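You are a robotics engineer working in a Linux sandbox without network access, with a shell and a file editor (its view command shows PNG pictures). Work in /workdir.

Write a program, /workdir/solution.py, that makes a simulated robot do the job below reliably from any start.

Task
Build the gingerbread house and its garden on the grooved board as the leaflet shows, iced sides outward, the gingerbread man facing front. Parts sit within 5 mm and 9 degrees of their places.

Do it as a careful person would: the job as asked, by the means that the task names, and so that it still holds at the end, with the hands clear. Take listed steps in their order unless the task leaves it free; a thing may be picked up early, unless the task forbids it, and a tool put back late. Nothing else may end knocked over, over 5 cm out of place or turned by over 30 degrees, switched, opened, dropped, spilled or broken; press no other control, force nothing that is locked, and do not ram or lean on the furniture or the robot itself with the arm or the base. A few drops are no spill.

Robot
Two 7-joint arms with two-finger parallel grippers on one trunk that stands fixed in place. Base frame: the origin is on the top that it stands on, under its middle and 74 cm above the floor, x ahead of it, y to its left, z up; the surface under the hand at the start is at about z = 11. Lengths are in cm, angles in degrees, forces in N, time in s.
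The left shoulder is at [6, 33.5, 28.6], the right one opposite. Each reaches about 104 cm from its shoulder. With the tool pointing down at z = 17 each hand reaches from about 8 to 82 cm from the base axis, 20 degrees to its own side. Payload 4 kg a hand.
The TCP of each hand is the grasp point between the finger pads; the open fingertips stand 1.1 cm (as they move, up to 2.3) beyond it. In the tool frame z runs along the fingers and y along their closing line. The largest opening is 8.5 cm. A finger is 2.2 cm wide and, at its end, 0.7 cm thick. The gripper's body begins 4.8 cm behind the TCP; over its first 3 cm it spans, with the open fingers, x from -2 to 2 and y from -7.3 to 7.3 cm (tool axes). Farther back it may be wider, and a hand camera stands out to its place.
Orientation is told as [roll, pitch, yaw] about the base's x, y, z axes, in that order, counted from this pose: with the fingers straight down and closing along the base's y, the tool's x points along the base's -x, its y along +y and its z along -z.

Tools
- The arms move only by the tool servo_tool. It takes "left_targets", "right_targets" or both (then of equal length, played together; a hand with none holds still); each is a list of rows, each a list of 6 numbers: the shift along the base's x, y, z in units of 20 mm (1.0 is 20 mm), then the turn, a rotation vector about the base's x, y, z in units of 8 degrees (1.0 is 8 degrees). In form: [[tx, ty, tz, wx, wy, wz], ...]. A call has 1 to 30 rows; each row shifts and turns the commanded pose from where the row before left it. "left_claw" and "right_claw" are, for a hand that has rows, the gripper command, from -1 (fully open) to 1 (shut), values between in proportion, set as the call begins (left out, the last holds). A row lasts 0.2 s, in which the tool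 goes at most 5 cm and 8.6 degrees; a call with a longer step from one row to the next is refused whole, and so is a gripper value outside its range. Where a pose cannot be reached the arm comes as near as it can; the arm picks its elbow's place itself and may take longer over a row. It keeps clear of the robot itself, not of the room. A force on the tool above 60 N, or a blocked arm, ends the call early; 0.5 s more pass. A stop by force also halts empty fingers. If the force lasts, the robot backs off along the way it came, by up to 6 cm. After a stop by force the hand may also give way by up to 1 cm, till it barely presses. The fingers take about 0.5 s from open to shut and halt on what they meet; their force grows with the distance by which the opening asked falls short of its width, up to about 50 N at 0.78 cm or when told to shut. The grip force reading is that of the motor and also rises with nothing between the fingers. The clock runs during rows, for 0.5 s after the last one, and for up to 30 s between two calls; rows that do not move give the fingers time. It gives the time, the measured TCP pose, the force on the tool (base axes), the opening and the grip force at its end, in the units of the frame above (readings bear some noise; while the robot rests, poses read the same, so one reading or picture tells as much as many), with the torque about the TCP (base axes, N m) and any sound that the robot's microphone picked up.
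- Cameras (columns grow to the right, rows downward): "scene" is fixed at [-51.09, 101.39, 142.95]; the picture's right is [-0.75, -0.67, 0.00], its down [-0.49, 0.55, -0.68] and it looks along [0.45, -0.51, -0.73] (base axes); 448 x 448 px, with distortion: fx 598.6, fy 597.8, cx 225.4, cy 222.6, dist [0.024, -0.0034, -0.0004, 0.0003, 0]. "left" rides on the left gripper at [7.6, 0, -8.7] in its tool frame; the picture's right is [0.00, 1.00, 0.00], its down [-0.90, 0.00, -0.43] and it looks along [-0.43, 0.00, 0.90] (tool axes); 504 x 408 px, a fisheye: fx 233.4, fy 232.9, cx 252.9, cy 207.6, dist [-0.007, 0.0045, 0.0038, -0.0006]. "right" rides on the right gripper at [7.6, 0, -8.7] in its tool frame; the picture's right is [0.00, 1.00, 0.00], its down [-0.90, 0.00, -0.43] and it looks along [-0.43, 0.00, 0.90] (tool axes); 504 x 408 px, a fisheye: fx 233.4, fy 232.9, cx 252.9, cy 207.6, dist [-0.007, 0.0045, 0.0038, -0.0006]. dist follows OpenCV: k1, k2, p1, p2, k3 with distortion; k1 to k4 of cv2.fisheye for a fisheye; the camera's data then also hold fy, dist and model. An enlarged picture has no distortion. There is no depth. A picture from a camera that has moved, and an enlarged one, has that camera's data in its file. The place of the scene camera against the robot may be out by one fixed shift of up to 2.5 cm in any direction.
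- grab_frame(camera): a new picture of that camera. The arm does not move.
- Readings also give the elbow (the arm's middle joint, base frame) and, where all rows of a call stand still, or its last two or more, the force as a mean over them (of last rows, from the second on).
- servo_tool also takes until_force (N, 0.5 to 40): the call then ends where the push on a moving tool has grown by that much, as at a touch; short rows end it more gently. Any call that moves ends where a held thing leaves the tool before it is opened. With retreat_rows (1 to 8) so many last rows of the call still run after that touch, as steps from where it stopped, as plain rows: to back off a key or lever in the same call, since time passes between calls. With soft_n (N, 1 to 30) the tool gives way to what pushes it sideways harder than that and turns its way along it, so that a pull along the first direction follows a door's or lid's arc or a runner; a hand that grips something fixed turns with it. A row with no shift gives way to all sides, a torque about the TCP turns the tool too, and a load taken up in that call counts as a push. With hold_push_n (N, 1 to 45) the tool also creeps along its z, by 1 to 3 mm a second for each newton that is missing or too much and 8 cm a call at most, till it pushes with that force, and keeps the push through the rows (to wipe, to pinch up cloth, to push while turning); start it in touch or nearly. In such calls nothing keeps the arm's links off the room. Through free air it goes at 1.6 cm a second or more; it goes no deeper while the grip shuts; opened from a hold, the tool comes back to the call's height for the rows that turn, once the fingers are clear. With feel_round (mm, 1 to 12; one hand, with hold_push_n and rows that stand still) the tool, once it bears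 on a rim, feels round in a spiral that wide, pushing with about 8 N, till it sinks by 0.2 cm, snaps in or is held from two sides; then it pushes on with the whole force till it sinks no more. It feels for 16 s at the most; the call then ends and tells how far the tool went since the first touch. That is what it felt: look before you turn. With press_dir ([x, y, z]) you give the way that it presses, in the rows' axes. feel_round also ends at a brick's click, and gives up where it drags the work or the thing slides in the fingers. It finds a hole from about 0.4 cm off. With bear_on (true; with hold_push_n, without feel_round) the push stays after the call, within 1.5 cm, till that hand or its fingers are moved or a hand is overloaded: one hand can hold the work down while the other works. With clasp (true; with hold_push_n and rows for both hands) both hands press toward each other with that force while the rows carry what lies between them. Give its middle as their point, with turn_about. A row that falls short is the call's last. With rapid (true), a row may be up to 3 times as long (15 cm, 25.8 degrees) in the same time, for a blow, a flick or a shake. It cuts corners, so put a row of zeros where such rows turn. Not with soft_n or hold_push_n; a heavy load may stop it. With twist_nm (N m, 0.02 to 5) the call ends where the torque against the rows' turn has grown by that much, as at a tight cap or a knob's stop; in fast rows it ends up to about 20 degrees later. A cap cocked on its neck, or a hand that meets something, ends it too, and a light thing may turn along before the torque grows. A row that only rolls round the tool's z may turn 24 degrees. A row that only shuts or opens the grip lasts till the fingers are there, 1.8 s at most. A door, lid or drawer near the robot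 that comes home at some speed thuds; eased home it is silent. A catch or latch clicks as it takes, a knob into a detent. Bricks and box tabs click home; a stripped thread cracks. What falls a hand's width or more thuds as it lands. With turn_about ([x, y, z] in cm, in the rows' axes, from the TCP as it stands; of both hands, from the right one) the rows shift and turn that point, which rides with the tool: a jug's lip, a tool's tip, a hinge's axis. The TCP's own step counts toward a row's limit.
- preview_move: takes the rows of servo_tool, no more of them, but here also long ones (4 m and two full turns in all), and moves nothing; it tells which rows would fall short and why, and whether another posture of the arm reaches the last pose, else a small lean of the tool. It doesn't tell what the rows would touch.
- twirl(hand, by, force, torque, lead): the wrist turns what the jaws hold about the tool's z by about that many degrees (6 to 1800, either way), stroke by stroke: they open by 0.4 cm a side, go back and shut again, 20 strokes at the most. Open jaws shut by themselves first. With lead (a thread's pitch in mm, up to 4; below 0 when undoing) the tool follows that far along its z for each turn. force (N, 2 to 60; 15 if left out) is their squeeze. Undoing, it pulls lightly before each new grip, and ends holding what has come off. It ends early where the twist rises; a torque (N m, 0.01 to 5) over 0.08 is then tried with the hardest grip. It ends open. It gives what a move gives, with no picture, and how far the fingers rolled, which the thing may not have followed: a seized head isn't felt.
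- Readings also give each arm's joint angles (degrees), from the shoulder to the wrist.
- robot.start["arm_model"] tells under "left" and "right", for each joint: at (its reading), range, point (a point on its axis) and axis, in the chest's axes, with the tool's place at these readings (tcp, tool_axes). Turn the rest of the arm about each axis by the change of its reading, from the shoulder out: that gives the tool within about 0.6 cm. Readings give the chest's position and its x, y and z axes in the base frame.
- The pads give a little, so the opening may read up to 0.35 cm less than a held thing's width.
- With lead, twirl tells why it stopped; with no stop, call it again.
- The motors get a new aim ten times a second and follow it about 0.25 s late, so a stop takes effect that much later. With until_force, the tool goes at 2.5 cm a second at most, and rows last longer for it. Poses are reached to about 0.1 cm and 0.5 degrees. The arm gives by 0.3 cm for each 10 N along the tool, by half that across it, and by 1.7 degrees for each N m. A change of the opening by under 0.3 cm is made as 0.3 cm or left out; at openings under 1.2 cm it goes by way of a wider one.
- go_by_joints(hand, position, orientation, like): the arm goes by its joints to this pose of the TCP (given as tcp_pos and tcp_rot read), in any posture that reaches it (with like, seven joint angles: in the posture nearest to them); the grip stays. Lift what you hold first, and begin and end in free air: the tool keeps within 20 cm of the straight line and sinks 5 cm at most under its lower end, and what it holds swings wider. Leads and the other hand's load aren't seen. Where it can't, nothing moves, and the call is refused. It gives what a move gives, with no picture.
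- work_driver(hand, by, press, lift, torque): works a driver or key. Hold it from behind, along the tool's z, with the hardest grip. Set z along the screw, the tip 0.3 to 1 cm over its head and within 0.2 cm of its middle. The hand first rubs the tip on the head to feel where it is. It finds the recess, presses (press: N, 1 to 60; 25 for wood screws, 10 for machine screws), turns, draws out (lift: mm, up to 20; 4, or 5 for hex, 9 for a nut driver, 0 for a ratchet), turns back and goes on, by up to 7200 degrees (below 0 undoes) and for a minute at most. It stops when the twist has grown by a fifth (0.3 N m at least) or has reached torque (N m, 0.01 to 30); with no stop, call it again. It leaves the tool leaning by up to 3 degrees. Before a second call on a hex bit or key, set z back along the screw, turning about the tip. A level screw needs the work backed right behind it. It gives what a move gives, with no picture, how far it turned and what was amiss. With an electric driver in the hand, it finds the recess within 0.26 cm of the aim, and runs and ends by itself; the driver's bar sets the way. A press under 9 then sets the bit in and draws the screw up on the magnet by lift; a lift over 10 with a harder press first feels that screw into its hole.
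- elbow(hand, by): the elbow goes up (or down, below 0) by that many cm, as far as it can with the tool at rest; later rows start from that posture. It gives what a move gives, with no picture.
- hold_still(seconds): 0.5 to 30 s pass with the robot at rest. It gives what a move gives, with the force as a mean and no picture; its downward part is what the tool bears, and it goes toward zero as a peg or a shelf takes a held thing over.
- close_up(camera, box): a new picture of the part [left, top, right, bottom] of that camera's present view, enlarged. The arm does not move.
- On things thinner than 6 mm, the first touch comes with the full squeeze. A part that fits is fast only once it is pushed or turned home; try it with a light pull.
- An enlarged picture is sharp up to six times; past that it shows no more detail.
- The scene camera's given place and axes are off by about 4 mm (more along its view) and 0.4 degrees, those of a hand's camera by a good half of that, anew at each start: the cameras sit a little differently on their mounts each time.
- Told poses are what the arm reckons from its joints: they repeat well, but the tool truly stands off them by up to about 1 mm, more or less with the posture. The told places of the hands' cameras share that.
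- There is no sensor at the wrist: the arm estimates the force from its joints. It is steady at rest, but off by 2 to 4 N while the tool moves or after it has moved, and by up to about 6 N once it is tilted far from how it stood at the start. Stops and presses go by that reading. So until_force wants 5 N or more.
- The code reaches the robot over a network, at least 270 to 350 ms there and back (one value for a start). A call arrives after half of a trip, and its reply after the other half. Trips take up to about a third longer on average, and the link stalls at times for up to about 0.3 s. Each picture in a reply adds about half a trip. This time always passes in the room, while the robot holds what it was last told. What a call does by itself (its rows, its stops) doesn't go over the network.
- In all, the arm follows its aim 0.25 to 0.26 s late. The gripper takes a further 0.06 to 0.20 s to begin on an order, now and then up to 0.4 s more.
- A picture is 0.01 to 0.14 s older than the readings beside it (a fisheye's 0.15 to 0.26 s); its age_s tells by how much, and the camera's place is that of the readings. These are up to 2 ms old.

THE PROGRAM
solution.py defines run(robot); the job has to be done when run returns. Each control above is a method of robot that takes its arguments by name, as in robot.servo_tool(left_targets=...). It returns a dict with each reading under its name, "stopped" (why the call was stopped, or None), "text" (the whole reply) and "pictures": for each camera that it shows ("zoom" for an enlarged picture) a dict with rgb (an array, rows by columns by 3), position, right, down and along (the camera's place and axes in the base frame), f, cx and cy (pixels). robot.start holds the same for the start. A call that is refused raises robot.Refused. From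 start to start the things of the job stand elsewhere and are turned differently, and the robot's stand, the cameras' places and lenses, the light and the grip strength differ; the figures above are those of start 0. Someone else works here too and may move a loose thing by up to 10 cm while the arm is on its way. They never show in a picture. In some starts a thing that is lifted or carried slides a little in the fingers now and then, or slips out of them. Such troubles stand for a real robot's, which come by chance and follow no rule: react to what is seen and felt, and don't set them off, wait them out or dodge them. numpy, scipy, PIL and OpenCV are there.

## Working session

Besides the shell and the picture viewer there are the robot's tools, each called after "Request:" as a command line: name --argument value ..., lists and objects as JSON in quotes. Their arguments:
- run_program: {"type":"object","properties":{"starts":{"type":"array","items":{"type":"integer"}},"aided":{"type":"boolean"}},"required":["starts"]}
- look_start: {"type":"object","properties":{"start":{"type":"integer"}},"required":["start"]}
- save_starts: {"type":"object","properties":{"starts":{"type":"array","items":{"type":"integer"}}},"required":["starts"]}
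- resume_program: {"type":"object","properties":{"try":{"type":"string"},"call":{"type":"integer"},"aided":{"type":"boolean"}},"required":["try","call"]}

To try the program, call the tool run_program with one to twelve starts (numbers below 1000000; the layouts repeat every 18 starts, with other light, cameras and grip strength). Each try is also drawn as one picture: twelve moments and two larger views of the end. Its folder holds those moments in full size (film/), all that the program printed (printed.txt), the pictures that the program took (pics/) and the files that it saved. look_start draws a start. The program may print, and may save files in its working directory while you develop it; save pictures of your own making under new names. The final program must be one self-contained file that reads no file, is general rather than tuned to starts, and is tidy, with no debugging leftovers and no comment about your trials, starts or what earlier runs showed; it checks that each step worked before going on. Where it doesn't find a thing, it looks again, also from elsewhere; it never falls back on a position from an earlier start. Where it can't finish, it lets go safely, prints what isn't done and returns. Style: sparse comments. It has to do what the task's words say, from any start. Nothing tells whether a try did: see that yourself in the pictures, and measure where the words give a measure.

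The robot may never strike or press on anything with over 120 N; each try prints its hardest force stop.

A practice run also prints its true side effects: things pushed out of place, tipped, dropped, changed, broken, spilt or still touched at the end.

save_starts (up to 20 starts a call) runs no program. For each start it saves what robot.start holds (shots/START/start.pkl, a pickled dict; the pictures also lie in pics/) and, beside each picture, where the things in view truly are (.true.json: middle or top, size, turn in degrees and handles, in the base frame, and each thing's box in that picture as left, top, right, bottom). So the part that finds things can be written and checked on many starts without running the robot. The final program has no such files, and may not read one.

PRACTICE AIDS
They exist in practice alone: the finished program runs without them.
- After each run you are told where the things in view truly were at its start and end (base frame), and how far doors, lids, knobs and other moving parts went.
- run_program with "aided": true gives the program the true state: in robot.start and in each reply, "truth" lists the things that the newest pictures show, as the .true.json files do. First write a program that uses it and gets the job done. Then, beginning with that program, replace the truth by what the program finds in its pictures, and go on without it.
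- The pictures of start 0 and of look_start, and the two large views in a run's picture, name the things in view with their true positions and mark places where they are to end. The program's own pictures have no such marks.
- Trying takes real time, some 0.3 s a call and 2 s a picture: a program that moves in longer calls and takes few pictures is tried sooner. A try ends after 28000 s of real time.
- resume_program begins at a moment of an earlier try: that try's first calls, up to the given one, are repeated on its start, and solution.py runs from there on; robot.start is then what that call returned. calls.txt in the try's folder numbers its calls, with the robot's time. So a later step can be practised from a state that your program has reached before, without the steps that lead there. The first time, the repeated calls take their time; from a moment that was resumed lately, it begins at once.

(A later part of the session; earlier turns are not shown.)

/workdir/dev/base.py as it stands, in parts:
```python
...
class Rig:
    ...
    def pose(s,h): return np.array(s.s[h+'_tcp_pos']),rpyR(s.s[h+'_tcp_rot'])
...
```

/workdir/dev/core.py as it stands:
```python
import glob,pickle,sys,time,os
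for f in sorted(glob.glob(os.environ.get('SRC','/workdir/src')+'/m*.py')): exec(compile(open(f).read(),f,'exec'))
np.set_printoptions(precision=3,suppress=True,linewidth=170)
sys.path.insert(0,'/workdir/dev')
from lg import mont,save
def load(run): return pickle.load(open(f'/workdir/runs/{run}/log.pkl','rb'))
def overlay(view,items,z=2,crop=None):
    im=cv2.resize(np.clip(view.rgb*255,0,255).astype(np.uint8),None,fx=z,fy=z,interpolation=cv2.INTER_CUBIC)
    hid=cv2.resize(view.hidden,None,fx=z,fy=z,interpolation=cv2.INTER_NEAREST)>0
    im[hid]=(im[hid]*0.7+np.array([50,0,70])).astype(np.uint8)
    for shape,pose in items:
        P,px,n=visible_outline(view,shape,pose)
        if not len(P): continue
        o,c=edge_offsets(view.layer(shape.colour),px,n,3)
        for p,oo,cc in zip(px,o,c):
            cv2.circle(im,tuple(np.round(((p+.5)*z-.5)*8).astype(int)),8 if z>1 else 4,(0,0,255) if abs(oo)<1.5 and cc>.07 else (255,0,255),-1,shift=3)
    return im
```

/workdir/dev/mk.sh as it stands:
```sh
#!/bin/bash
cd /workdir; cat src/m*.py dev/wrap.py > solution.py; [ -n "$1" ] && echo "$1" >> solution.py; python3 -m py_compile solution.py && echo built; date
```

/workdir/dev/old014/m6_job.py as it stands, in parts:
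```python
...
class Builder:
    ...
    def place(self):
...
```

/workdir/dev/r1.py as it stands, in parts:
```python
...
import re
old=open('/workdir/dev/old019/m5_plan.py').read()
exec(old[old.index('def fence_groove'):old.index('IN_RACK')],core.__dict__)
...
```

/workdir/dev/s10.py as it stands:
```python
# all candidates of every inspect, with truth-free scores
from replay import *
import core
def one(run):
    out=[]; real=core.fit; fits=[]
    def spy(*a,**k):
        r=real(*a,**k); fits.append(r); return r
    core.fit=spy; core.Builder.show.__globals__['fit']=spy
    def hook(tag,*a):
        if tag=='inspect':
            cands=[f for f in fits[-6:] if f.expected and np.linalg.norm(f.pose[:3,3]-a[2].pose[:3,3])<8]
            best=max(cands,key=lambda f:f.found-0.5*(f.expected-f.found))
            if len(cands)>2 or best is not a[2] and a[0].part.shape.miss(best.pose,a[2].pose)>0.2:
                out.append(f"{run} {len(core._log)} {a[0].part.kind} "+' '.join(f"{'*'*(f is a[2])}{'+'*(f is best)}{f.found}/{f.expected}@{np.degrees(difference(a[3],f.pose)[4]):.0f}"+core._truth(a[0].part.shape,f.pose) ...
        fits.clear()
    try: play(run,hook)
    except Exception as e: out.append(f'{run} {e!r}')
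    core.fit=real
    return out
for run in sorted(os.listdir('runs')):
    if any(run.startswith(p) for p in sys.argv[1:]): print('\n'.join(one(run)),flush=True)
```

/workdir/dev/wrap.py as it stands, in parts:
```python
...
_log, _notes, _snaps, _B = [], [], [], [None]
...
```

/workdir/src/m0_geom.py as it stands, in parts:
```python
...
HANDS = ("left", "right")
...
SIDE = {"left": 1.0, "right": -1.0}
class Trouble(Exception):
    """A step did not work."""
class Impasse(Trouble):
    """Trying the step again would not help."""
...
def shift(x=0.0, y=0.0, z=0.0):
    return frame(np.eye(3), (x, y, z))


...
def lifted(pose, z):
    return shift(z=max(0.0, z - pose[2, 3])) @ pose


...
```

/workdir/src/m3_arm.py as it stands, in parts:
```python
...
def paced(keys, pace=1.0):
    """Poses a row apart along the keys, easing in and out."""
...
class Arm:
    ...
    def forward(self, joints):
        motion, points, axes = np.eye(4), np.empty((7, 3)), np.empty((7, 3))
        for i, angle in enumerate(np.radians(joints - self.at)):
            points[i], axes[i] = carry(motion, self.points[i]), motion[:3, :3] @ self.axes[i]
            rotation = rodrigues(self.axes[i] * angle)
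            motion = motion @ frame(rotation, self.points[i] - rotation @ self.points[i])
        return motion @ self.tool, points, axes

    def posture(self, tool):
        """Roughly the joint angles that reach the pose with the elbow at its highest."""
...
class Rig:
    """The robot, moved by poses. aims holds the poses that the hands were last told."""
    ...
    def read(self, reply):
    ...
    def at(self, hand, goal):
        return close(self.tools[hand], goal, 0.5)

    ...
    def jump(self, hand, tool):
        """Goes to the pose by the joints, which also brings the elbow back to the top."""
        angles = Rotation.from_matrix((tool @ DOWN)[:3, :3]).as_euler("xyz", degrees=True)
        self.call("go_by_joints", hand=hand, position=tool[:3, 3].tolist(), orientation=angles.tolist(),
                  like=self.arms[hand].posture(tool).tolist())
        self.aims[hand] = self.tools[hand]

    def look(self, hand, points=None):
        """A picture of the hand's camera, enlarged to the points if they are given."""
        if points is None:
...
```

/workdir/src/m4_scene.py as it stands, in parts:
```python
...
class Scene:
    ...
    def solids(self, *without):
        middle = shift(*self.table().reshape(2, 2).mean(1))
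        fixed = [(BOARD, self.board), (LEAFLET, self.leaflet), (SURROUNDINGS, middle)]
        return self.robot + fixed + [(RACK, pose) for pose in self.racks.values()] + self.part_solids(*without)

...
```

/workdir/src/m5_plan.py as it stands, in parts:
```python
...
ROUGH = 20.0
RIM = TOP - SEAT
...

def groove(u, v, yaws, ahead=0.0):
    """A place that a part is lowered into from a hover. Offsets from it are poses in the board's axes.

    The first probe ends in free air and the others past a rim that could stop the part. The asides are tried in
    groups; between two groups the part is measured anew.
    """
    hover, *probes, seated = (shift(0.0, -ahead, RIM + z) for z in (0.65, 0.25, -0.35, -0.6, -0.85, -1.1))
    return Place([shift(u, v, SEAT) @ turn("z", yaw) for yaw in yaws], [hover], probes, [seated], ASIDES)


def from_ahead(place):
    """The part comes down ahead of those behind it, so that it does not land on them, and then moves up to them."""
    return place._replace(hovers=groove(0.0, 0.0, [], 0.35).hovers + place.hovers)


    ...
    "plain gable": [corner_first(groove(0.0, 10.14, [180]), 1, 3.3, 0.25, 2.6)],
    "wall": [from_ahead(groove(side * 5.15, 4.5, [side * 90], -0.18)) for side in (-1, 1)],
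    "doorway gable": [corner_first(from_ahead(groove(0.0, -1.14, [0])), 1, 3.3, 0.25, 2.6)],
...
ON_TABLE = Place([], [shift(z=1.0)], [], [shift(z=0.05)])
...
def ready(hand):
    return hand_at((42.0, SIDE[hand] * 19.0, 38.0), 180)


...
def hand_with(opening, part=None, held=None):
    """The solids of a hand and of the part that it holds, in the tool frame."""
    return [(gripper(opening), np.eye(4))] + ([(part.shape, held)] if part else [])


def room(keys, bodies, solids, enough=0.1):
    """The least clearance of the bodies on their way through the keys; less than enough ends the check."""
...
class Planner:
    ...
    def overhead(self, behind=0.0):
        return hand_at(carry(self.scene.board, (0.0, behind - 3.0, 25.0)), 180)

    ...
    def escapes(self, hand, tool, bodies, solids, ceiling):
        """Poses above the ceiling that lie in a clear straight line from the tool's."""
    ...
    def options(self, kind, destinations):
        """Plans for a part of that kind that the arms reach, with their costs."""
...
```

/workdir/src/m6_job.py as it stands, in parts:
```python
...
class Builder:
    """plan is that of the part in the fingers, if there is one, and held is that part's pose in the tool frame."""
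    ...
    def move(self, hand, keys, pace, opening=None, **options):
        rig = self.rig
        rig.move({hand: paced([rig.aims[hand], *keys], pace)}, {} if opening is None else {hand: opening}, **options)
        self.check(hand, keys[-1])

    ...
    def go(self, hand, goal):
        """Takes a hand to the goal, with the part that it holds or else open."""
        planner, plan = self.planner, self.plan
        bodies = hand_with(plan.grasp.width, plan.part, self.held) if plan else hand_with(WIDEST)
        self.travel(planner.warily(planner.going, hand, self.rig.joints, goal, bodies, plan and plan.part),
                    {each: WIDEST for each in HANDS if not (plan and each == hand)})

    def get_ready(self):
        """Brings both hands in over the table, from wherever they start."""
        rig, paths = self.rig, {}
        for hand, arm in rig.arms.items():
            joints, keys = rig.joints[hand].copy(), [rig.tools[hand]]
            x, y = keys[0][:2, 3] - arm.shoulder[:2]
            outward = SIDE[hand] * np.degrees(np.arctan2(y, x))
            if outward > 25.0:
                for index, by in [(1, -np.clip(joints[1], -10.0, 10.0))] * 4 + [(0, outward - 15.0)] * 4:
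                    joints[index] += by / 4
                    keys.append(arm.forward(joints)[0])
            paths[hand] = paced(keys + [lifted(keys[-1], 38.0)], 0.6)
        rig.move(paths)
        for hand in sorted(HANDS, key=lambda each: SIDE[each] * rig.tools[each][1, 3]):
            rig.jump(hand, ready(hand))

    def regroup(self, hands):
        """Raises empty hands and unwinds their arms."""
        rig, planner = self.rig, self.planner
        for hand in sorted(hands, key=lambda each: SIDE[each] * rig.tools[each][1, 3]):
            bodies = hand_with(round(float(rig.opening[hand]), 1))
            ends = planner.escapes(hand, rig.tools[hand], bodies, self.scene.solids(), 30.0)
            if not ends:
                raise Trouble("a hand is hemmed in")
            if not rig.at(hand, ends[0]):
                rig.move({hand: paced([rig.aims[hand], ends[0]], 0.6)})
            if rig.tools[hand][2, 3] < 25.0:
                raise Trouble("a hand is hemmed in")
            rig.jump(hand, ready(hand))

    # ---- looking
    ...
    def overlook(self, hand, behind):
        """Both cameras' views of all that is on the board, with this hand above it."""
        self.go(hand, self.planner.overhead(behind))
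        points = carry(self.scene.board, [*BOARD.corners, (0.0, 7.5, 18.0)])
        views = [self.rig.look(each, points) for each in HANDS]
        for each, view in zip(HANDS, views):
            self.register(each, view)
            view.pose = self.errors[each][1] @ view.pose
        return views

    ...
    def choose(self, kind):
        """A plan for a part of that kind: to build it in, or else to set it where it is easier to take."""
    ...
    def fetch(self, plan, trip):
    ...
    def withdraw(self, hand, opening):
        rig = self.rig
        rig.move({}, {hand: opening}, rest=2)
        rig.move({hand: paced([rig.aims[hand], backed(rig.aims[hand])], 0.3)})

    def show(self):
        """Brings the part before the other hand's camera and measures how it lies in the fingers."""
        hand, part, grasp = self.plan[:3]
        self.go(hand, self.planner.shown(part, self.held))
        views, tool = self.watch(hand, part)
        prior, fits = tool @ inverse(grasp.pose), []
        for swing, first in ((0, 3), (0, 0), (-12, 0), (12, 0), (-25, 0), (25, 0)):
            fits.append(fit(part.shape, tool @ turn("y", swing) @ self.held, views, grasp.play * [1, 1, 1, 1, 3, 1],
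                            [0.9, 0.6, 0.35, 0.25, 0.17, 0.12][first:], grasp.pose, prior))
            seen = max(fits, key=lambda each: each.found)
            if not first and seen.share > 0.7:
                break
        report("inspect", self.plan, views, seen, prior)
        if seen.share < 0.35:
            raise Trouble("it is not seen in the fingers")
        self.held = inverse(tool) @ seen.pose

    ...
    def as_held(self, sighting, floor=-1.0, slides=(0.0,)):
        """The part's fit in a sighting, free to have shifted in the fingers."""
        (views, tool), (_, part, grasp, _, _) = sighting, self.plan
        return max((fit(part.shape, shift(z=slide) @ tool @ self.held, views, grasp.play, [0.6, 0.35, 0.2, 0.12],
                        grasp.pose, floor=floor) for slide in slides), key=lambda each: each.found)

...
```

```bash
cd /workdir; cat > dev/ed.py <<'EOF'
def sub(path, a, b):
    s=open(path).read(); assert s.count(a)==1,(path,a,s.count(a)); open(path,'w').write(s.replace(a,b))
G,S,V,A,C,P,J=('/workdir/src/'+n for n in('m0_geom.py','m1_shapes.py','m2_vision.py','m3_arm.py','m4_scene.py','m5_plan.py','m6_job.py'))
EOF
cd dev; python3 - <<'EOF'
from ed import *
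sub(J,'''    def get_ready(self):
        """Brings both hands in over the table, from wherever they start."""
        rig, paths = self.rig, {}
        for hand, arm in rig.arms.items():
            joints, keys = rig.joints[hand].copy(), [rig.tools[hand]]
            x, y = keys[0][:2, 3] - arm.shoulder[:2]
            outward = SIDE[hand] * np.degrees(np.arctan2(y, x))
            if outward > 25.0:
                for index, by in [(1, -np.clip(joints[1], -10.0, 10.0))] * 4 + [(0, outward - 15.0)] * 4:
                    joints[index] += by / 4
                    keys.append(arm.forward(joints)[0])
            paths[hand] = paced(keys + [lifted(keys[-1], 38.0)], 0.6)
        rig.move(paths)
        for hand in sorted(HANDS, key=lambda each: SIDE[each] * rig.tools[each][1, 3]):
            rig.jump(hand, ready(hand))

    def regroup(self, hands):
        """Raises empty hands and unwinds their arms."""
        rig, planner = self.rig, self.planner
        for hand in sorted(hands, key=lambda each: SIDE[each] * rig.tools[each][1, 3]):
            bodies = hand_with(round(float(rig.opening[hand]), 1))
            ends = planner.escapes(hand, rig.tools[hand], bodies, self.scene.solids(), 30.0)
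            if not ends:
                raise Trouble("a hand is hemmed in")
            if not rig.at(hand, ends[0]):
                rig.move({hand: paced([rig.aims[hand], ends[0]], 0.6)})
            if rig.tools[hand][2, 3] < 25.0:
                raise Trouble("a hand is hemmed in")
            rig.jump(hand, ready(hand))
''','''    def swing_in(self, hand):
        """Poses that lift an arm that points outward and swing it ahead about its shoulder, away from the room."""
        arm, joints, keys = self.rig.arms[hand], self.rig.joints[hand].copy(), [self.rig.tools[hand]]
        x, y, _ = arm.forward(joints)[1][5] - arm.shoulder
        outward = SIDE[hand] * np.degrees(np.arctan2(y, x))
        if outward > 25.0:
            for index, by in [(1, -np.clip(joints[1], 0.0, 10.0))] * 4 + [(0, (outward - 15.0) / 3)] * 12:
                joints[index] += by / 4
                keys.append(arm.forward(joints)[0])
        return paced(keys + [lifted(keys[-1], 38.0)], 0.6)

    def inmost_first(self, hands):
        return sorted(hands, key=lambda hand: SIDE[hand] * self.rig.tools[hand][1, 3])

    def get_ready(self):
        """Brings both hands in over the table, from wherever they start, and shuts them."""
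        self.rig.move({hand: self.swing_in(hand) for hand in HANDS})
        for hand in self.inmost_first(HANDS):
            self.rig.jump(hand, ready(hand))
        self.rig.move({}, dict.fromkeys(HANDS, 0.0), rest=1)

    def regroup(self, hands):
        """Raises empty hands and unwinds their arms."""
        rig = self.rig
        for hand in self.inmost_first(hands):
            bodies = hand_with(round(float(rig.opening[hand]), 1))
            ends = self.planner.escapes(hand, rig.tools[hand], bodies, self.scene.solids(), 30.0)
            if ends and not rig.at(hand, ends[0]):
                rig.move({hand: paced([rig.aims[hand], ends[0]], 0.6)})
            if not ends or rig.tools[hand][2, 3] < 25.0:
                raise Trouble("a hand is hemmed in")
            rig.move({hand: self.swing_in(hand)})
            rig.jump(hand, ready(hand))
''')
sub(A,'''                  like=self.arms[hand].posture(tool).tolist())
        self.aims[hand] = self.tools[hand]
''','''                  like=self.arms[hand].posture(tool).tolist())
        self.aims[hand] = self.tools[hand]
        if self.stopped:
            raise Impasse(self.stopped)
''')
sub(J,'''        self.go(hand, self.planner.overhead(behind))
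        points''','''        for way in (behind, 0.0):
            with suppress(Trouble):
                self.go(hand, self.planner.overhead(way))
                break
        points''')
sub(J,'''            seen = max(fits, key=lambda each: each.found)''','''            seen = max(fits, key=merit)''')
sub(J,'''grasp.pose, floor=floor) for slide in slides), key=lambda each: each.found)''','''grasp.pose, floor=floor) for slide in slides), key=merit)''')
sub(P,'''def groove(u, v, yaws, ahead=0.0):''','''def groove(u, v, yaws):''')
sub(P,'''(shift(0.0, -ahead, RIM + z) for z in''','''(shift(z=RIM + z) for z in''')
sub(P,'''    return place._replace(hovers=groove(0.0, 0.0, [], 0.35).hovers + place.hovers)
''','''    return place._replace(hovers=[shift(y=-0.35) @ place.hovers[0], *place.hovers])


def against_back(place):
    """Once it is deep in its groove, the part is slid back as far as it goes, which leaves room in front."""
    return place._replace(lowering=[shift(y=0.17) @ offset for offset in (place.probes[-1], *place.lowering)])
''')
sub(P,'''[from_ahead(groove(side * 5.15, 4.5, [side * 90], -0.18)) for side''','''[against_back(from_ahead(groove(side * 5.15, 4.5, [side * 90]))) for side''')
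EOF
cd ..; grep -n "joints\[1\]" src/m6_job.py; python3 - <<'EOF'
import sys,glob,pickle
for f in sorted(glob.glob('/workdir/runs/02[01]*/log.pkl')):
    s=pickle.load(open(f,'rb'))['start']; print(f[18:26], s['left_joint angles'][:4], s['right_joint angles'][:4])
EOF
```

```text
56:            for index, by in [(1, -np.clip(joints[1], 0.0, 10.0))] * 4 + [(0, (outward - 15.0) / 3)] * 12:
start18/ [12.1, 24.3, -29.9, 80.6] [16.8, 33.7, 51.4, 80.5]
start20/ [-10.1, 16.6, -39.1, 99.8] [-26.8, 27.6, -53.1, 94.6]
start21/ [-17.0, 18.6, -54.5, 86.1] [-28.6, 26.5, -55.0, 92.8]
start22/ [-1.1, 16.4, -33.8, 86.9] [-14.3, 16.3, -47.4, 89.8]
start23/ [-1.8, 13.4, -30.7, 87.2] [-24.1, 26.2, -48.3, 95.1]
start24/ [47.6, 27.5, -3.8, 82.4] [-0.4, 21.8, 37.3, 83.5]
start25/ [32.2, 42.1, -8.5, 46.6] [104.6, -40.3, 67.8, 100.5]
start26/ [-9.1, 21.1, -45.8, 93.8] [-39.0, 19.3, -73.1, 97.0]
start27/ [2.2, 20.3, -35.6, 85.0] [-35.5, 21.2, -71.1, 99.0]
start31/ [34.9, 48.2, -15.5, 32.5] [19.6, 16.8, 54.4, 86.2]
start32/ [47.4, 22.9, 1.7, 87.6] [-22.9, 22.3, 19.8, 86.3]
start34/ [38.1, 44.9, 3.5, 33.9] [0.0, 13.9, 37.4, 85.8]
start19/ [6.7, 34.1, 45.7, 75.3] [43.7, 19.9, -2.3, 81.8]
start28/ [21.4, 26.9, -20.3, 81.2] [17.4, 14.6, 52.6, 87.9]
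start29/ [13.7, 19.7, -22.4, 79.7] [29.7, 31.4, 56.7, 85.1]
start30/ [15.6, 25.1, -24.6, 86.0] [-46.0, 43.8, -88.5, 99.3]
start33/ [-15.7, 24.9, -39.7, 90.7] [25.0, 12.9, -17.6, 87.7]
start35/ [14.8, 22.9, -25.6, 77.9] [-33.4, 22.4, -70.0, 100.0]
start36/ [11.5, 35.0, -30.5, 63.0] [-33.5, 30.4, -72.5, 80.3]
start40/ [5.4, 20.0, -29.8, 89.2] [-24.2, 28.0, -52.2, 92.3]
start42/ [44.9, 24.9, -3.5, 87.3] [-8.7, 19.5, 31.6, 83.8]
start43/ [30.6, 42.4, -12.4, 48.3] [-0.5, 7.5, 35.2, 97.2]
start44/ [8.6, 16.7, -24.1, 82.5] [-21.2, 33.0, -62.2, 80.8]
start50/ [35.4, 42.0, -0.2, 41.6] [-20.8, 27.5, 20.2, 84.2]
```

```bash
cd /workdir; sed -i 's/-np.clip(joints\[1\], 0.0, 10.0)/-np.clip(joints[1], -10.0, 10.0)/' src/m6_job.py; cat > dev/exp_ladder.py <<'EOF'
def _lean(g): return round(np.degrees(np.arccos(min(1, -g.pose[2, 2]))))
def _ladder(b, kind, want, top, first, label):
    pl, rig = b.planner, b.rig
    opts = [(c, p) for c, p in pl.options(kind, lambda hand, part: [(0.0, ON_TABLE, part.pose)]) if want(p.grasp)]
    chosen = pl.choose(opts, rig.joints)
    if not chosen: print(label, 'no plan'); return
    out = []
    def grip(hand, grasp):
        tool = rig.aims[hand]
        for k in range(9):
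            ask = grasp.ask + first - k / 30
            rig.move({}, {hand: ask}, rest=2); heard = _log[-1][2].get('heard')
            out.append(f'{ask:.3f}:{rig.opening[hand]:.2f}/{rig.squeeze[hand]:.1f}' + ('!' if heard else ''))
            if heard or rig.squeeze[hand] > top: break
            b.withdraw(hand, grasp.wide); rig.move({}, {hand: 0.0}, rest=1); rig.move({}, {hand: grasp.wide}, rest=1)
            b.move(hand, [tool], 0.4)
        raise Trouble('done')
    b.grip = grip
    try: b.fetch(*chosen)
    except Trouble as t: out.append(str(t))
    print(label, _lean(chosen[0].grasp), ' '.join(out))
    if top > 8: b.scene.parts.remove(chosen[0].part)
def _build(b):
    _snaps.append(dict(mounts=b.rig.mounts, board=b.scene.board))
    _ladder(b, 'chimney', lambda g: g.width < 3 and _lean(g) == 0, 4.0, .067, 'chimney narrow')
    _ladder(b, 'chimney', lambda g: g.width > 3 and g.cost < ROUGH, 4.0, .034, 'chimney wide')
    _ladder(b, 'chimney', lambda g: g.width < 3 and g.cost >= ROUGH, 14, .1, 'chimney rough')
    _ladder(b, 'man', lambda g: True, 14, .034, 'man')
    _ladder(b, 'post', lambda g: True, 14, .034, 'post')
    _ladder(b, 'door', lambda g: True, 14, .034, 'door')
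    _ladder(b, 'roof', lambda g: True, 14, .0, 'roof')
Builder.build = _build
EOF
dev/mk.sh "$(cat dev/exp_ladder.py)"; cat dev/s10.out | cut -c1-300; pgrep -f s10.py
```

```text
built
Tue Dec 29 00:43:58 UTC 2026
The house and its garden are built.
placed 17
021_start28 63 wall 132/216@0(-0.07 -0.05 -0.02) 151/220@0(-0.04 -0.05 -0.03) *+152/220@0(-0.04 -0.05 -0.03) 152/220@0(-0.04 -0.05 -0.03) 115/205@0(-0.03 0.46 -0.03) 22/193@-30(0.06 -1.23 0.04)
021_start28 210 chimney *+49/79@1() 48/79@0() 49/79@0() 48/79@0() 13/51@50() 9/84@-0()
021_start28 332 man 48/80@1(-0.04 0.00 -0.13) *+55/82@0(0.03 -0.05 -0.18) 26/70@0(-0.08 0.80 0.03) 22/104@0(0.05 -0.53 0.03) 9/63@0(-0.14 1.87 -0.38) 13/115@-0(0.17 -1.47 -1.44)
The house and its garden are built.
placed 17
021_start29 49 wall 118/209@0(-0.04 -0.16 0.01) 134/213@0(0.06 -0.13 -0.02) *+135/213@0(0.06 -0.13 -0.02) 133/213@0(0.06 -0.12 -0.02) 44/152@9(0.02 0.41 0.21) 41/200@-22(0.22 -1.04 -0.34)
021_start29 179 roof 169/291@0() *+187/291@-1() 169/291@0() 185/292@1() 54/284@-15() 69/294@15()
021_start29 197 chimney 50/83@1() 50/83@1() *+54/83@1() 29/88@-0() 33/79@14() 22/69@-8()
021_start29 323 man *+43/78@-0(0.06 -0.20 -0.19) 38/80@-0(0.05 -0.20 -0.18) 16/54@0(-0.15 1.21 -0.30) 16/101@0(0.06 -0.68 0.20) 17/50@1(-0.14 0.94 -0.16) 16/103@-0(0.21 -1.49 -0.43)
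9990
```

Request:
run_program --starts '[43,40,2,44]' --aided true

```text
start 43: the program ran to its end; ended at 382 s after 215 calls; force stops 0; side effects: gb door broken; picture: runs/022_start43/film.png
truly, at the start (base frame, cm): grooved board middle [21.3, -6.1, 0.9], turned -89.0 degrees; doorway gable middle [28.5, 23.5, 6.7], turned -90.0 degrees; plain gable middle [28.5, -31.5, 6.7], turned -90.0 degrees; biscuit door middle [23.5, 16.7, 3.1], turned -90.0 degrees; gingerbread man middle [23.5, -25.3, 3.9], turned -90.0 degrees; window wall middle [23.5, 26.7, 4.1], turned -90.0 degrees; lower tree half middle [18.5, 18.9, 4.3], turned -90.0 degrees; upper tree half middle [18.5, 28.1, 4.4], turned -90.0 degrees; biscuit fence middle [13.5, 27.5, 2.5], turned -90.0 degrees; window wall middle [23.5, -34.7, 4.1], turned -90.0 degrees; lower tree half middle [18.5, -26.9, 4.3], turned -90.0 degrees; upper tree half middle [18.5, -36.1, 4.4], turned -90.0 degrees; biscuit fence middle [13.5, -35.5, 2.5], turned -90.0 degrees; candy post middle [34.3, -25.0, 3.2], turned 109.0 degrees; roof panel middle [32.8, 43.2, 1.3], turned 102.0 degrees; roof panel middle [42.4, -47.8, 1.3], turned -85.0 degrees
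truly, at the end (base frame, cm): grooved board middle [21.3, -6.1, 0.9], turned -89.0 degrees; doorway gable middle [28.5, 23.5, 6.7], turned -90.0 degrees; plain gable middle [28.5, -31.5, 6.7], turned -90.0 degrees; biscuit door middle [-875.2, 434.7, -6071.3], turned -90.0 degrees; gingerbread man middle [23.5, -25.3, 3.9], turned -90.0 degrees; window wall middle [23.5, 26.7, 4.1], turned -90.0 degrees; lower tree half middle [18.5, 18.9, 4.3], turned -90.0 degrees; upper tree half middle [18.5, 28.1, 4.4], turned -90.0 degrees; biscuit fence middle [13.5, 27.5, 2.5], turned -90.0 degrees; candy post middle [2.9, 7.4, 3.2], turned -44.0 degrees; window wall middle [23.5, -34.7, 4.1], turned -90.0 degrees; lower tree half middle [18.5, -26.9, 4.3], turned -90.0 degrees; upper tree half middle [18.5, -36.1, 4.4], turned -90.0 degrees; biscuit fence middle [13.5, -35.5, 2.5], turned -90.0 degrees; candy post middle [34.2, -25.0, 3.2], turned 109.0 degrees; roof panel middle [32.8, 43.2, 1.3], turned 102.0 degrees
chimney narrow no plan
chimney wide no plan
chimney rough 34 2.775:2.81/1.8 2.742:2.81/1.2 2.708:2.81/1.1 2.675:2.81/5.3 2.642:2.81/6.0 2.608:2.81/10.0 2.575:2.81/9.4 2.542:2.81/10.3 2.508:2.81/14.1 done
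man 15 1.969:2.05/1.9 1.936:2.05/5.1 1.902:2.05/4.9 1.869:2.05/4.9 1.836:2.00/8.3 1.802:2.00/8.0 1.769:2.00/8.2 1.736:2.00/11.5 1.702:1.96/14.2 done
post 15 1.559:1.63/1.3 1.526:1.63/4.5 1.492:1.63/4.2 1.459:1.63/6.1 1.426:1.63/7.6 1.392:1.63/7.9 1.359:1.63/8.2 1.326:1.63/12.2 1.292:1.63/14.2 done
door 30 0.654:0.71/4.3 0.621:0.71/4.4 0.587:0.71/4.5 0.554:0.81/42.4! done
roof 0 it has been moved
Not in place: plain gable, wall, wall, doorway gable, door, roof, roof, chimney, lower tree, lower tree, upper tree, upper tree, man, fence, fence, post, post
placed 0

start 40: the program ran to its end; ended at 497 s after 287 calls; force stops 0; side effects: gb door broken; gb man broken; gb roof0 broken; gb chimney broken; picture: runs/022_start40/film.png
truly, at the start (base frame, cm): grooved board middle [33.6, 13.5, 0.9], turned -90.0 degrees; doorway gable middle [43.5, 38.5, 6.7], turned -90.0 degrees; plain gable middle [43.5, -16.5, 6.7], turned -90.0 degrees; biscuit door middle [38.5, 31.7, 3.1], turned -90.0 degrees; gingerbread man middle [38.5, -10.3, 3.9], turned -90.0 degrees; window wall middle [38.5, 41.7, 4.1], turned -90.0 degrees; lower tree half middle [33.5, 33.9, 4.3], turned -90.0 degrees; upper tree half middle [33.5, 43.1, 4.4], turned -90.0 degrees; biscuit fence middle [28.5, 42.5, 2.5], turned -90.0 degrees; candy post middle [15.6, 46.3, 3.2], turned -4.0 degrees; window wall middle [38.5, -19.7, 4.1], turned -90.0 degrees; lower tree half middle [33.5, -11.9, 4.3], turned -90.0 degrees; upper tree half middle [33.5, -21.1, 4.4], turned -90.0 degrees; biscuit fence middle [28.5, -20.5, 2.5], turned -90.0 degrees; candy post middle [31.3, -6.1, 3.2], turned -27.0 degrees; roof panel middle [36.0, 61.4, 1.3], turned -15.0 degrees
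truly, at the end (base frame, cm): grooved board middle [33.6, 13.5, 0.9], turned -90.0 degrees; doorway gable middle [43.5, 38.5, 6.7], turned -90.0 degrees; plain gable middle [43.5, -16.5, 6.7], turned -90.0 degrees; biscuit door middle [-860.0, 450.0, -6071.3], turned -90.0 degrees; gingerbread man middle [38.5, -10.3, 3.9], turned -90.0 degrees; window wall middle [38.5, 41.7, 4.1], turned -90.0 degrees; lower tree half middle [33.5, 33.9, 4.3], turned -90.0 degrees; upper tree half middle [33.5, 43.1, 4.4], turned -90.0 degrees; biscuit fence middle [28.5, 42.5, 2.5], turned -90.0 degrees; candy post middle [15.6, 46.3, 3.2], turned -4.0 degrees; window wall middle [38.5, -19.7, 4.1], turned -90.0 degrees; lower tree half middle [33.5, -11.9, 4.3], turned -90.0 degrees; upper tree half middle [33.5, -21.1, 4.4], turned -90.0 degrees; biscuit fence middle [28.5, -20.5, 2.5], turned -90.0 degrees; candy post middle [31.2, -6.0, 3.2], turned -27.0 degrees; roof panel middle [36.0, 61.4, 1.3], turned -15.0 degrees
chimney narrow 0 2.742:2.75/0.9 2.709:2.75/0.6 2.675:2.75/4.5 done
chimney wide 0 3.944:4.00/0.2 3.911:3.97/2.6 3.877:3.97/4.9 done
chimney rough 34 2.775:2.81/1.4 2.742:2.81/1.7 2.708:2.81/2.0 2.675:2.81/5.6 2.642:2.81/5.5 2.608:2.61/0.1! done
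man 0 1.969:2.03/1.9 1.936:2.00/5.1 1.902:2.00/5.0 1.869:1.91/0.3 1.836:1.80/0.0 1.802:1.80/0.1 1.769:1.80/0.1 1.736:1.68/0.1 1.702:1.68/0.0 done
post 0 1.559:1.68/1.9 1.526:1.68/4.6 1.492:1.68/4.3 1.459:1.68/6.6 1.426:1.65/7.8 1.392:1.65/8.2 1.359:1.65/13.5 1.326:1.65/15.5 done
door 30 0.654:0.72/4.8 0.621:0.72/4.6 0.587:0.84/48.1! done
roof 0 2.015:2.12/4.0 1.982:2.12/7.3 1.948:2.12/4.5 1.915:1.91/0.5 1.882:1.91/0.3 1.848:1.91/0.7 1.815:1.88/2.7 1.782:1.88/2.8 1.748:1.80/0.2 done
Not in place: plain gable, wall, wall, doorway gable, door, roof, roof, chimney, lower tree, lower tree, upper tree, upper tree, man, fence, fence, post, post
placed 0

start 2: the program ran to its end; ended at 507 s after 301 calls; force stops 0; side effects: gb door broken; gb roof0 broken; picture: runs/022_start2/film.png
truly, at the start (base frame, cm): grooved board middle [30.0, 8.5, 0.9], turned -88.0 degrees; doorway gable middle [38.5, 38.5, 6.7], turned -90.0 degrees; plain gable middle [38.5, -16.5, 6.7], turned -90.0 degrees; biscuit door middle [33.5, 31.7, 3.1], turned -90.0 degrees; gingerbread man middle [33.5, -10.3, 3.9], turned -90.0 degrees; window wall middle [33.5, 41.7, 4.1], turned -90.0 degrees; lower tree half middle [28.5, 33.9, 4.3], turned -90.0 degrees; upper tree half middle [28.5, 43.1, 4.4], turned -90.0 degrees; biscuit fence middle [23.5, 42.5, 2.5], turned -90.0 degrees; candy post middle [15.9, 28.7, 3.2], turned -32.0 degrees; window wall middle [33.5, -19.7, 4.1], turned -90.0 degrees; lower tree half middle [28.5, -11.9, 4.3], turned -90.0 degrees; upper tree half middle [28.5, -21.1, 4.4], turned -90.0 degrees; biscuit fence middle [23.5, -20.5, 2.5], turned -90.0 degrees; candy post middle [51.8, -10.9, 3.2], turned -47.0 degrees; roof panel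 middle [17.9, 59.1, 1.3], turned 146.0 degrees
truly, at the end (base frame, cm): grooved board middle [30.0, 8.5, 0.9], turned -88.0 degrees; doorway gable middle [38.5, 38.5, 6.7], turned -90.0 degrees; plain gable middle [38.5, -16.5, 6.7], turned -90.0 degrees; biscuit door middle [-865.0, 450.0, -6071.3], turned -91.0 degrees; gingerbread man middle [33.5, -10.3, 3.9], turned -90.0 degrees; window wall middle [33.5, 41.7, 4.1], turned -90.0 degrees; lower tree half middle [28.5, 33.9, 4.3], turned -90.0 degrees; upper tree half middle [28.5, 43.1, 4.4], turned -90.0 degrees; biscuit fence middle [23.5, 42.5, 2.5], turned -90.0 degrees; candy post middle [15.9, 28.7, 3.2], turned -32.0 degrees; window wall middle [33.5, -19.7, 4.1], turned -90.0 degrees; lower tree half middle [28.5, -11.9, 4.3], turned -90.0 degrees; upper tree half middle [28.5, -21.1, 4.4], turned -90.0 degrees; biscuit fence middle [23.5, -20.5, 2.5], turned -90.0 degrees; candy post middle [51.6, -10.8, 3.2], turned -47.0 degrees; roof panel middle [17.8, 59.1, 1.3], turned 146.0 degrees
chimney narrow 0 2.742:2.75/0.9 2.709:2.75/0.8 2.675:2.75/2.2 2.642:2.75/3.7 2.609:2.75/6.8 done
chimney wide 0 3.944:3.97/0.8 3.911:3.97/0.8 3.877:3.97/3.9 3.844:3.97/4.5 done
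chimney rough 34 2.775:2.81/2.2 2.742:2.81/1.8 2.708:2.81/3.7 2.675:2.81/6.0 2.642:2.81/6.5 2.608:2.81/8.6 2.575:2.81/9.6 2.542:2.81/15.5 done
man 0 1.969:2.09/2.8 1.936:2.03/5.3 1.902:2.03/5.0 1.869:2.00/7.3 1.836:2.00/9.5 1.802:2.00/8.7 1.769:2.00/9.0 1.736:2.00/12.7 1.702:1.97/14.4 done
post 0 1.559:1.65/1.5 1.526:1.65/4.7 1.492:1.65/4.0 1.459:1.65/6.9 1.426:1.65/8.3 1.392:1.65/9.1 1.359:1.65/9.0 1.326:1.65/13.5 1.292:1.65/15.5 done
door 30 0.654:0.72/3.9 0.621:0.72/3.9 0.587:0.72/4.5 0.554:0.72/46.7! done
roof 12 2.015:2.09/4.1 1.982:2.09/3.2 1.948:2.00/0.0 1.915:1.97/2.5 1.882:1.97/2.8 1.848:1.77/40.9 done
Not in place: plain gable, wall, wall, doorway gable, door, roof, roof, chimney, lower tree, lower tree, upper tree, upper tree, man, fence, fence, post, post
placed 0

start 44: the program ran to its end; ended at 465 s after 281 calls; force stops 0; side effects: gb door broken; gb roof0 broken; picture: runs/022_start44/film.png
truly, at the start (base frame, cm): grooved board middle [33.6, 8.8, 0.9], turned -90.0 degrees; doorway gable middle [43.5, 38.5, 6.7], turned -90.0 degrees; plain gable middle [43.5, -16.5, 6.7], turned -90.0 degrees; biscuit door middle [38.5, 31.7, 3.1], turned -90.0 degrees; gingerbread man middle [38.5, -10.3, 3.9], turned -90.0 degrees; window wall middle [38.5, 41.7, 4.1], turned -90.0 degrees; lower tree half middle [33.5, 33.9, 4.3], turned -90.0 degrees; upper tree half middle [33.5, 43.1, 4.4], turned -90.0 degrees; biscuit fence middle [28.5, 42.5, 2.5], turned -90.0 degrees; candy post middle [15.4, 39.8, 3.2], turned 168.0 degrees; window wall middle [38.5, -19.7, 4.1], turned -90.0 degrees; lower tree half middle [33.5, -11.9, 4.3], turned -90.0 degrees; upper tree half middle [33.5, -21.1, 4.4], turned -90.0 degrees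; biscuit fence middle [28.5, -20.5, 2.5], turned -90.0 degrees; candy post middle [21.4, -9.0, 3.2], turned 32.0 degrees; roof panel middle [27.4, 60.8, 1.3], turned -65.0 degrees
truly, at the end (base frame, cm): grooved board middle [33.6, 8.8, 0.9], turned -90.0 degrees; doorway gable middle [43.5, 38.5, 6.7], turned -90.0 degrees; plain gable middle [43.5, -16.5, 6.7], turned -90.0 degrees; biscuit door middle [-860.2, 449.7, -6071.3], turned -90.0 degrees; gingerbread man middle [38.5, -10.2, 3.9], turned -90.0 degrees; window wall middle [38.5, 41.7, 4.1], turned -90.0 degrees; lower tree half middle [33.5, 33.9, 4.3], turned -90.0 degrees; upper tree half middle [33.5, 43.1, 4.4], turned -90.0 degrees; biscuit fence middle [28.5, 42.5, 2.5], turned -90.0 degrees; candy post middle [15.4, 39.8, 3.2], turned 168.0 degrees; window wall middle [38.5, -19.7, 4.1], turned -90.0 degrees; lower tree half middle [33.5, -11.9, 4.3], turned -90.0 degrees; upper tree half middle [33.5, -21.1, 4.4], turned -90.0 degrees; biscuit fence middle [28.5, -20.5, 2.5], turned -90.0 degrees; candy post middle [21.3, -9.0, 3.2], turned 33.0 degrees; roof panel middle [27.3, 60.7, 1.3], turned -65.0 degrees
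chimney narrow 0 2.742:2.76/0.9 2.709:2.76/1.3 2.675:2.76/5.1 done
chimney wide 0 3.944:3.96/0.9 3.911:3.96/1.2 3.877:3.96/4.6 done
chimney rough 34 2.775:2.80/2.8 2.742:2.80/1.4 2.708:2.80/3.8 2.675:2.80/5.9 2.642:2.80/6.8 2.608:2.80/7.6 2.575:2.80/10.7 2.542:2.80/8.9 2.508:2.80/13.7 done
man 0 1.969:2.08/3.6 1.936:2.04/5.8 1.902:2.04/6.2 1.869:2.04/5.8 1.836:2.00/9.3 1.802:2.00/8.6 1.769:2.00/9.2 1.736:2.00/12.9 1.702:2.00/12.6 done
post 15 1.559:1.64/1.6 1.526:1.64/5.4 1.492:1.64/4.9 1.459:1.64/6.3 1.426:1.64/8.6 1.392:1.64/9.4 1.359:1.64/9.0 1.326:1.64/13.8 1.292:1.64/16.4 done
door 30 0.654:0.72/4.1 0.621:0.72/4.6 0.587:0.72/4.1 0.554:0.72/45.6! done
roof 12 2.015:2.08/3.9 1.982:2.08/3.7 1.948:1.84/41.8 done
Not in place: plain gable, wall, wall, doorway gable, door, roof, roof, chimney, lower tree, lower tree, upper tree, upper tree, man, fence, fence, post, post
placed 0
```

```bash
cd /workdir; cat > dev/exp_levels.py <<'EOF'
def _levels(robot):
    rig = Rig(robot)
    def trial(wide, ask):
        rig.move({}, dict.fromkeys(HANDS, 0.0), rest=1); rig.move({}, dict.fromkeys(HANDS, wide), rest=1)
        rig.move({}, dict.fromkeys(HANDS, ask), rest=2)
        return f"{ask:.3f}:" + '/'.join(f'{rig.opening[h]:.2f}' for h in HANDS)
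    for wide, lo in ((2.0, .57), (3.42, 1.96), (4.1, 2.615), (5.3, 3.84), (3.3, 1.87), (8.5, 7.06)):
        print(wide, ' '.join(trial(wide, lo + .015 * k) for k in range(10)))
    for ask in (.635, 2.68):
        print('wides', ' '.join(f'{w:.2f}>' + trial(w, ask) for w in ask + 1.3 + np.arange(8) * .035))
def run(robot): _levels(robot)
EOF
dev/mk.sh "$(cat dev/exp_levels.py)"; cat dev/s10.out | grep -v '\*+' | cut -c1-300; pgrep -f s10.py
```

```text
built
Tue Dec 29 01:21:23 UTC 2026
The house and its garden are built.
placed 17
The house and its garden are built.
placed 17
The house and its garden are built.
placed 17
021_start30 220 chimney 54/92@-0() *56/92@-0() +55/87@-0() 54/87@-0() 18/87@-50() 5/81@40()
The house and its garden are built.
placed 17
The house and its garden are built.
placed 17
The house and its garden are built.
placed 17
The house and its garden are built.
placed 17
The house and its garden are built.
placed 17
The house and its garden are built.
placed 17
```

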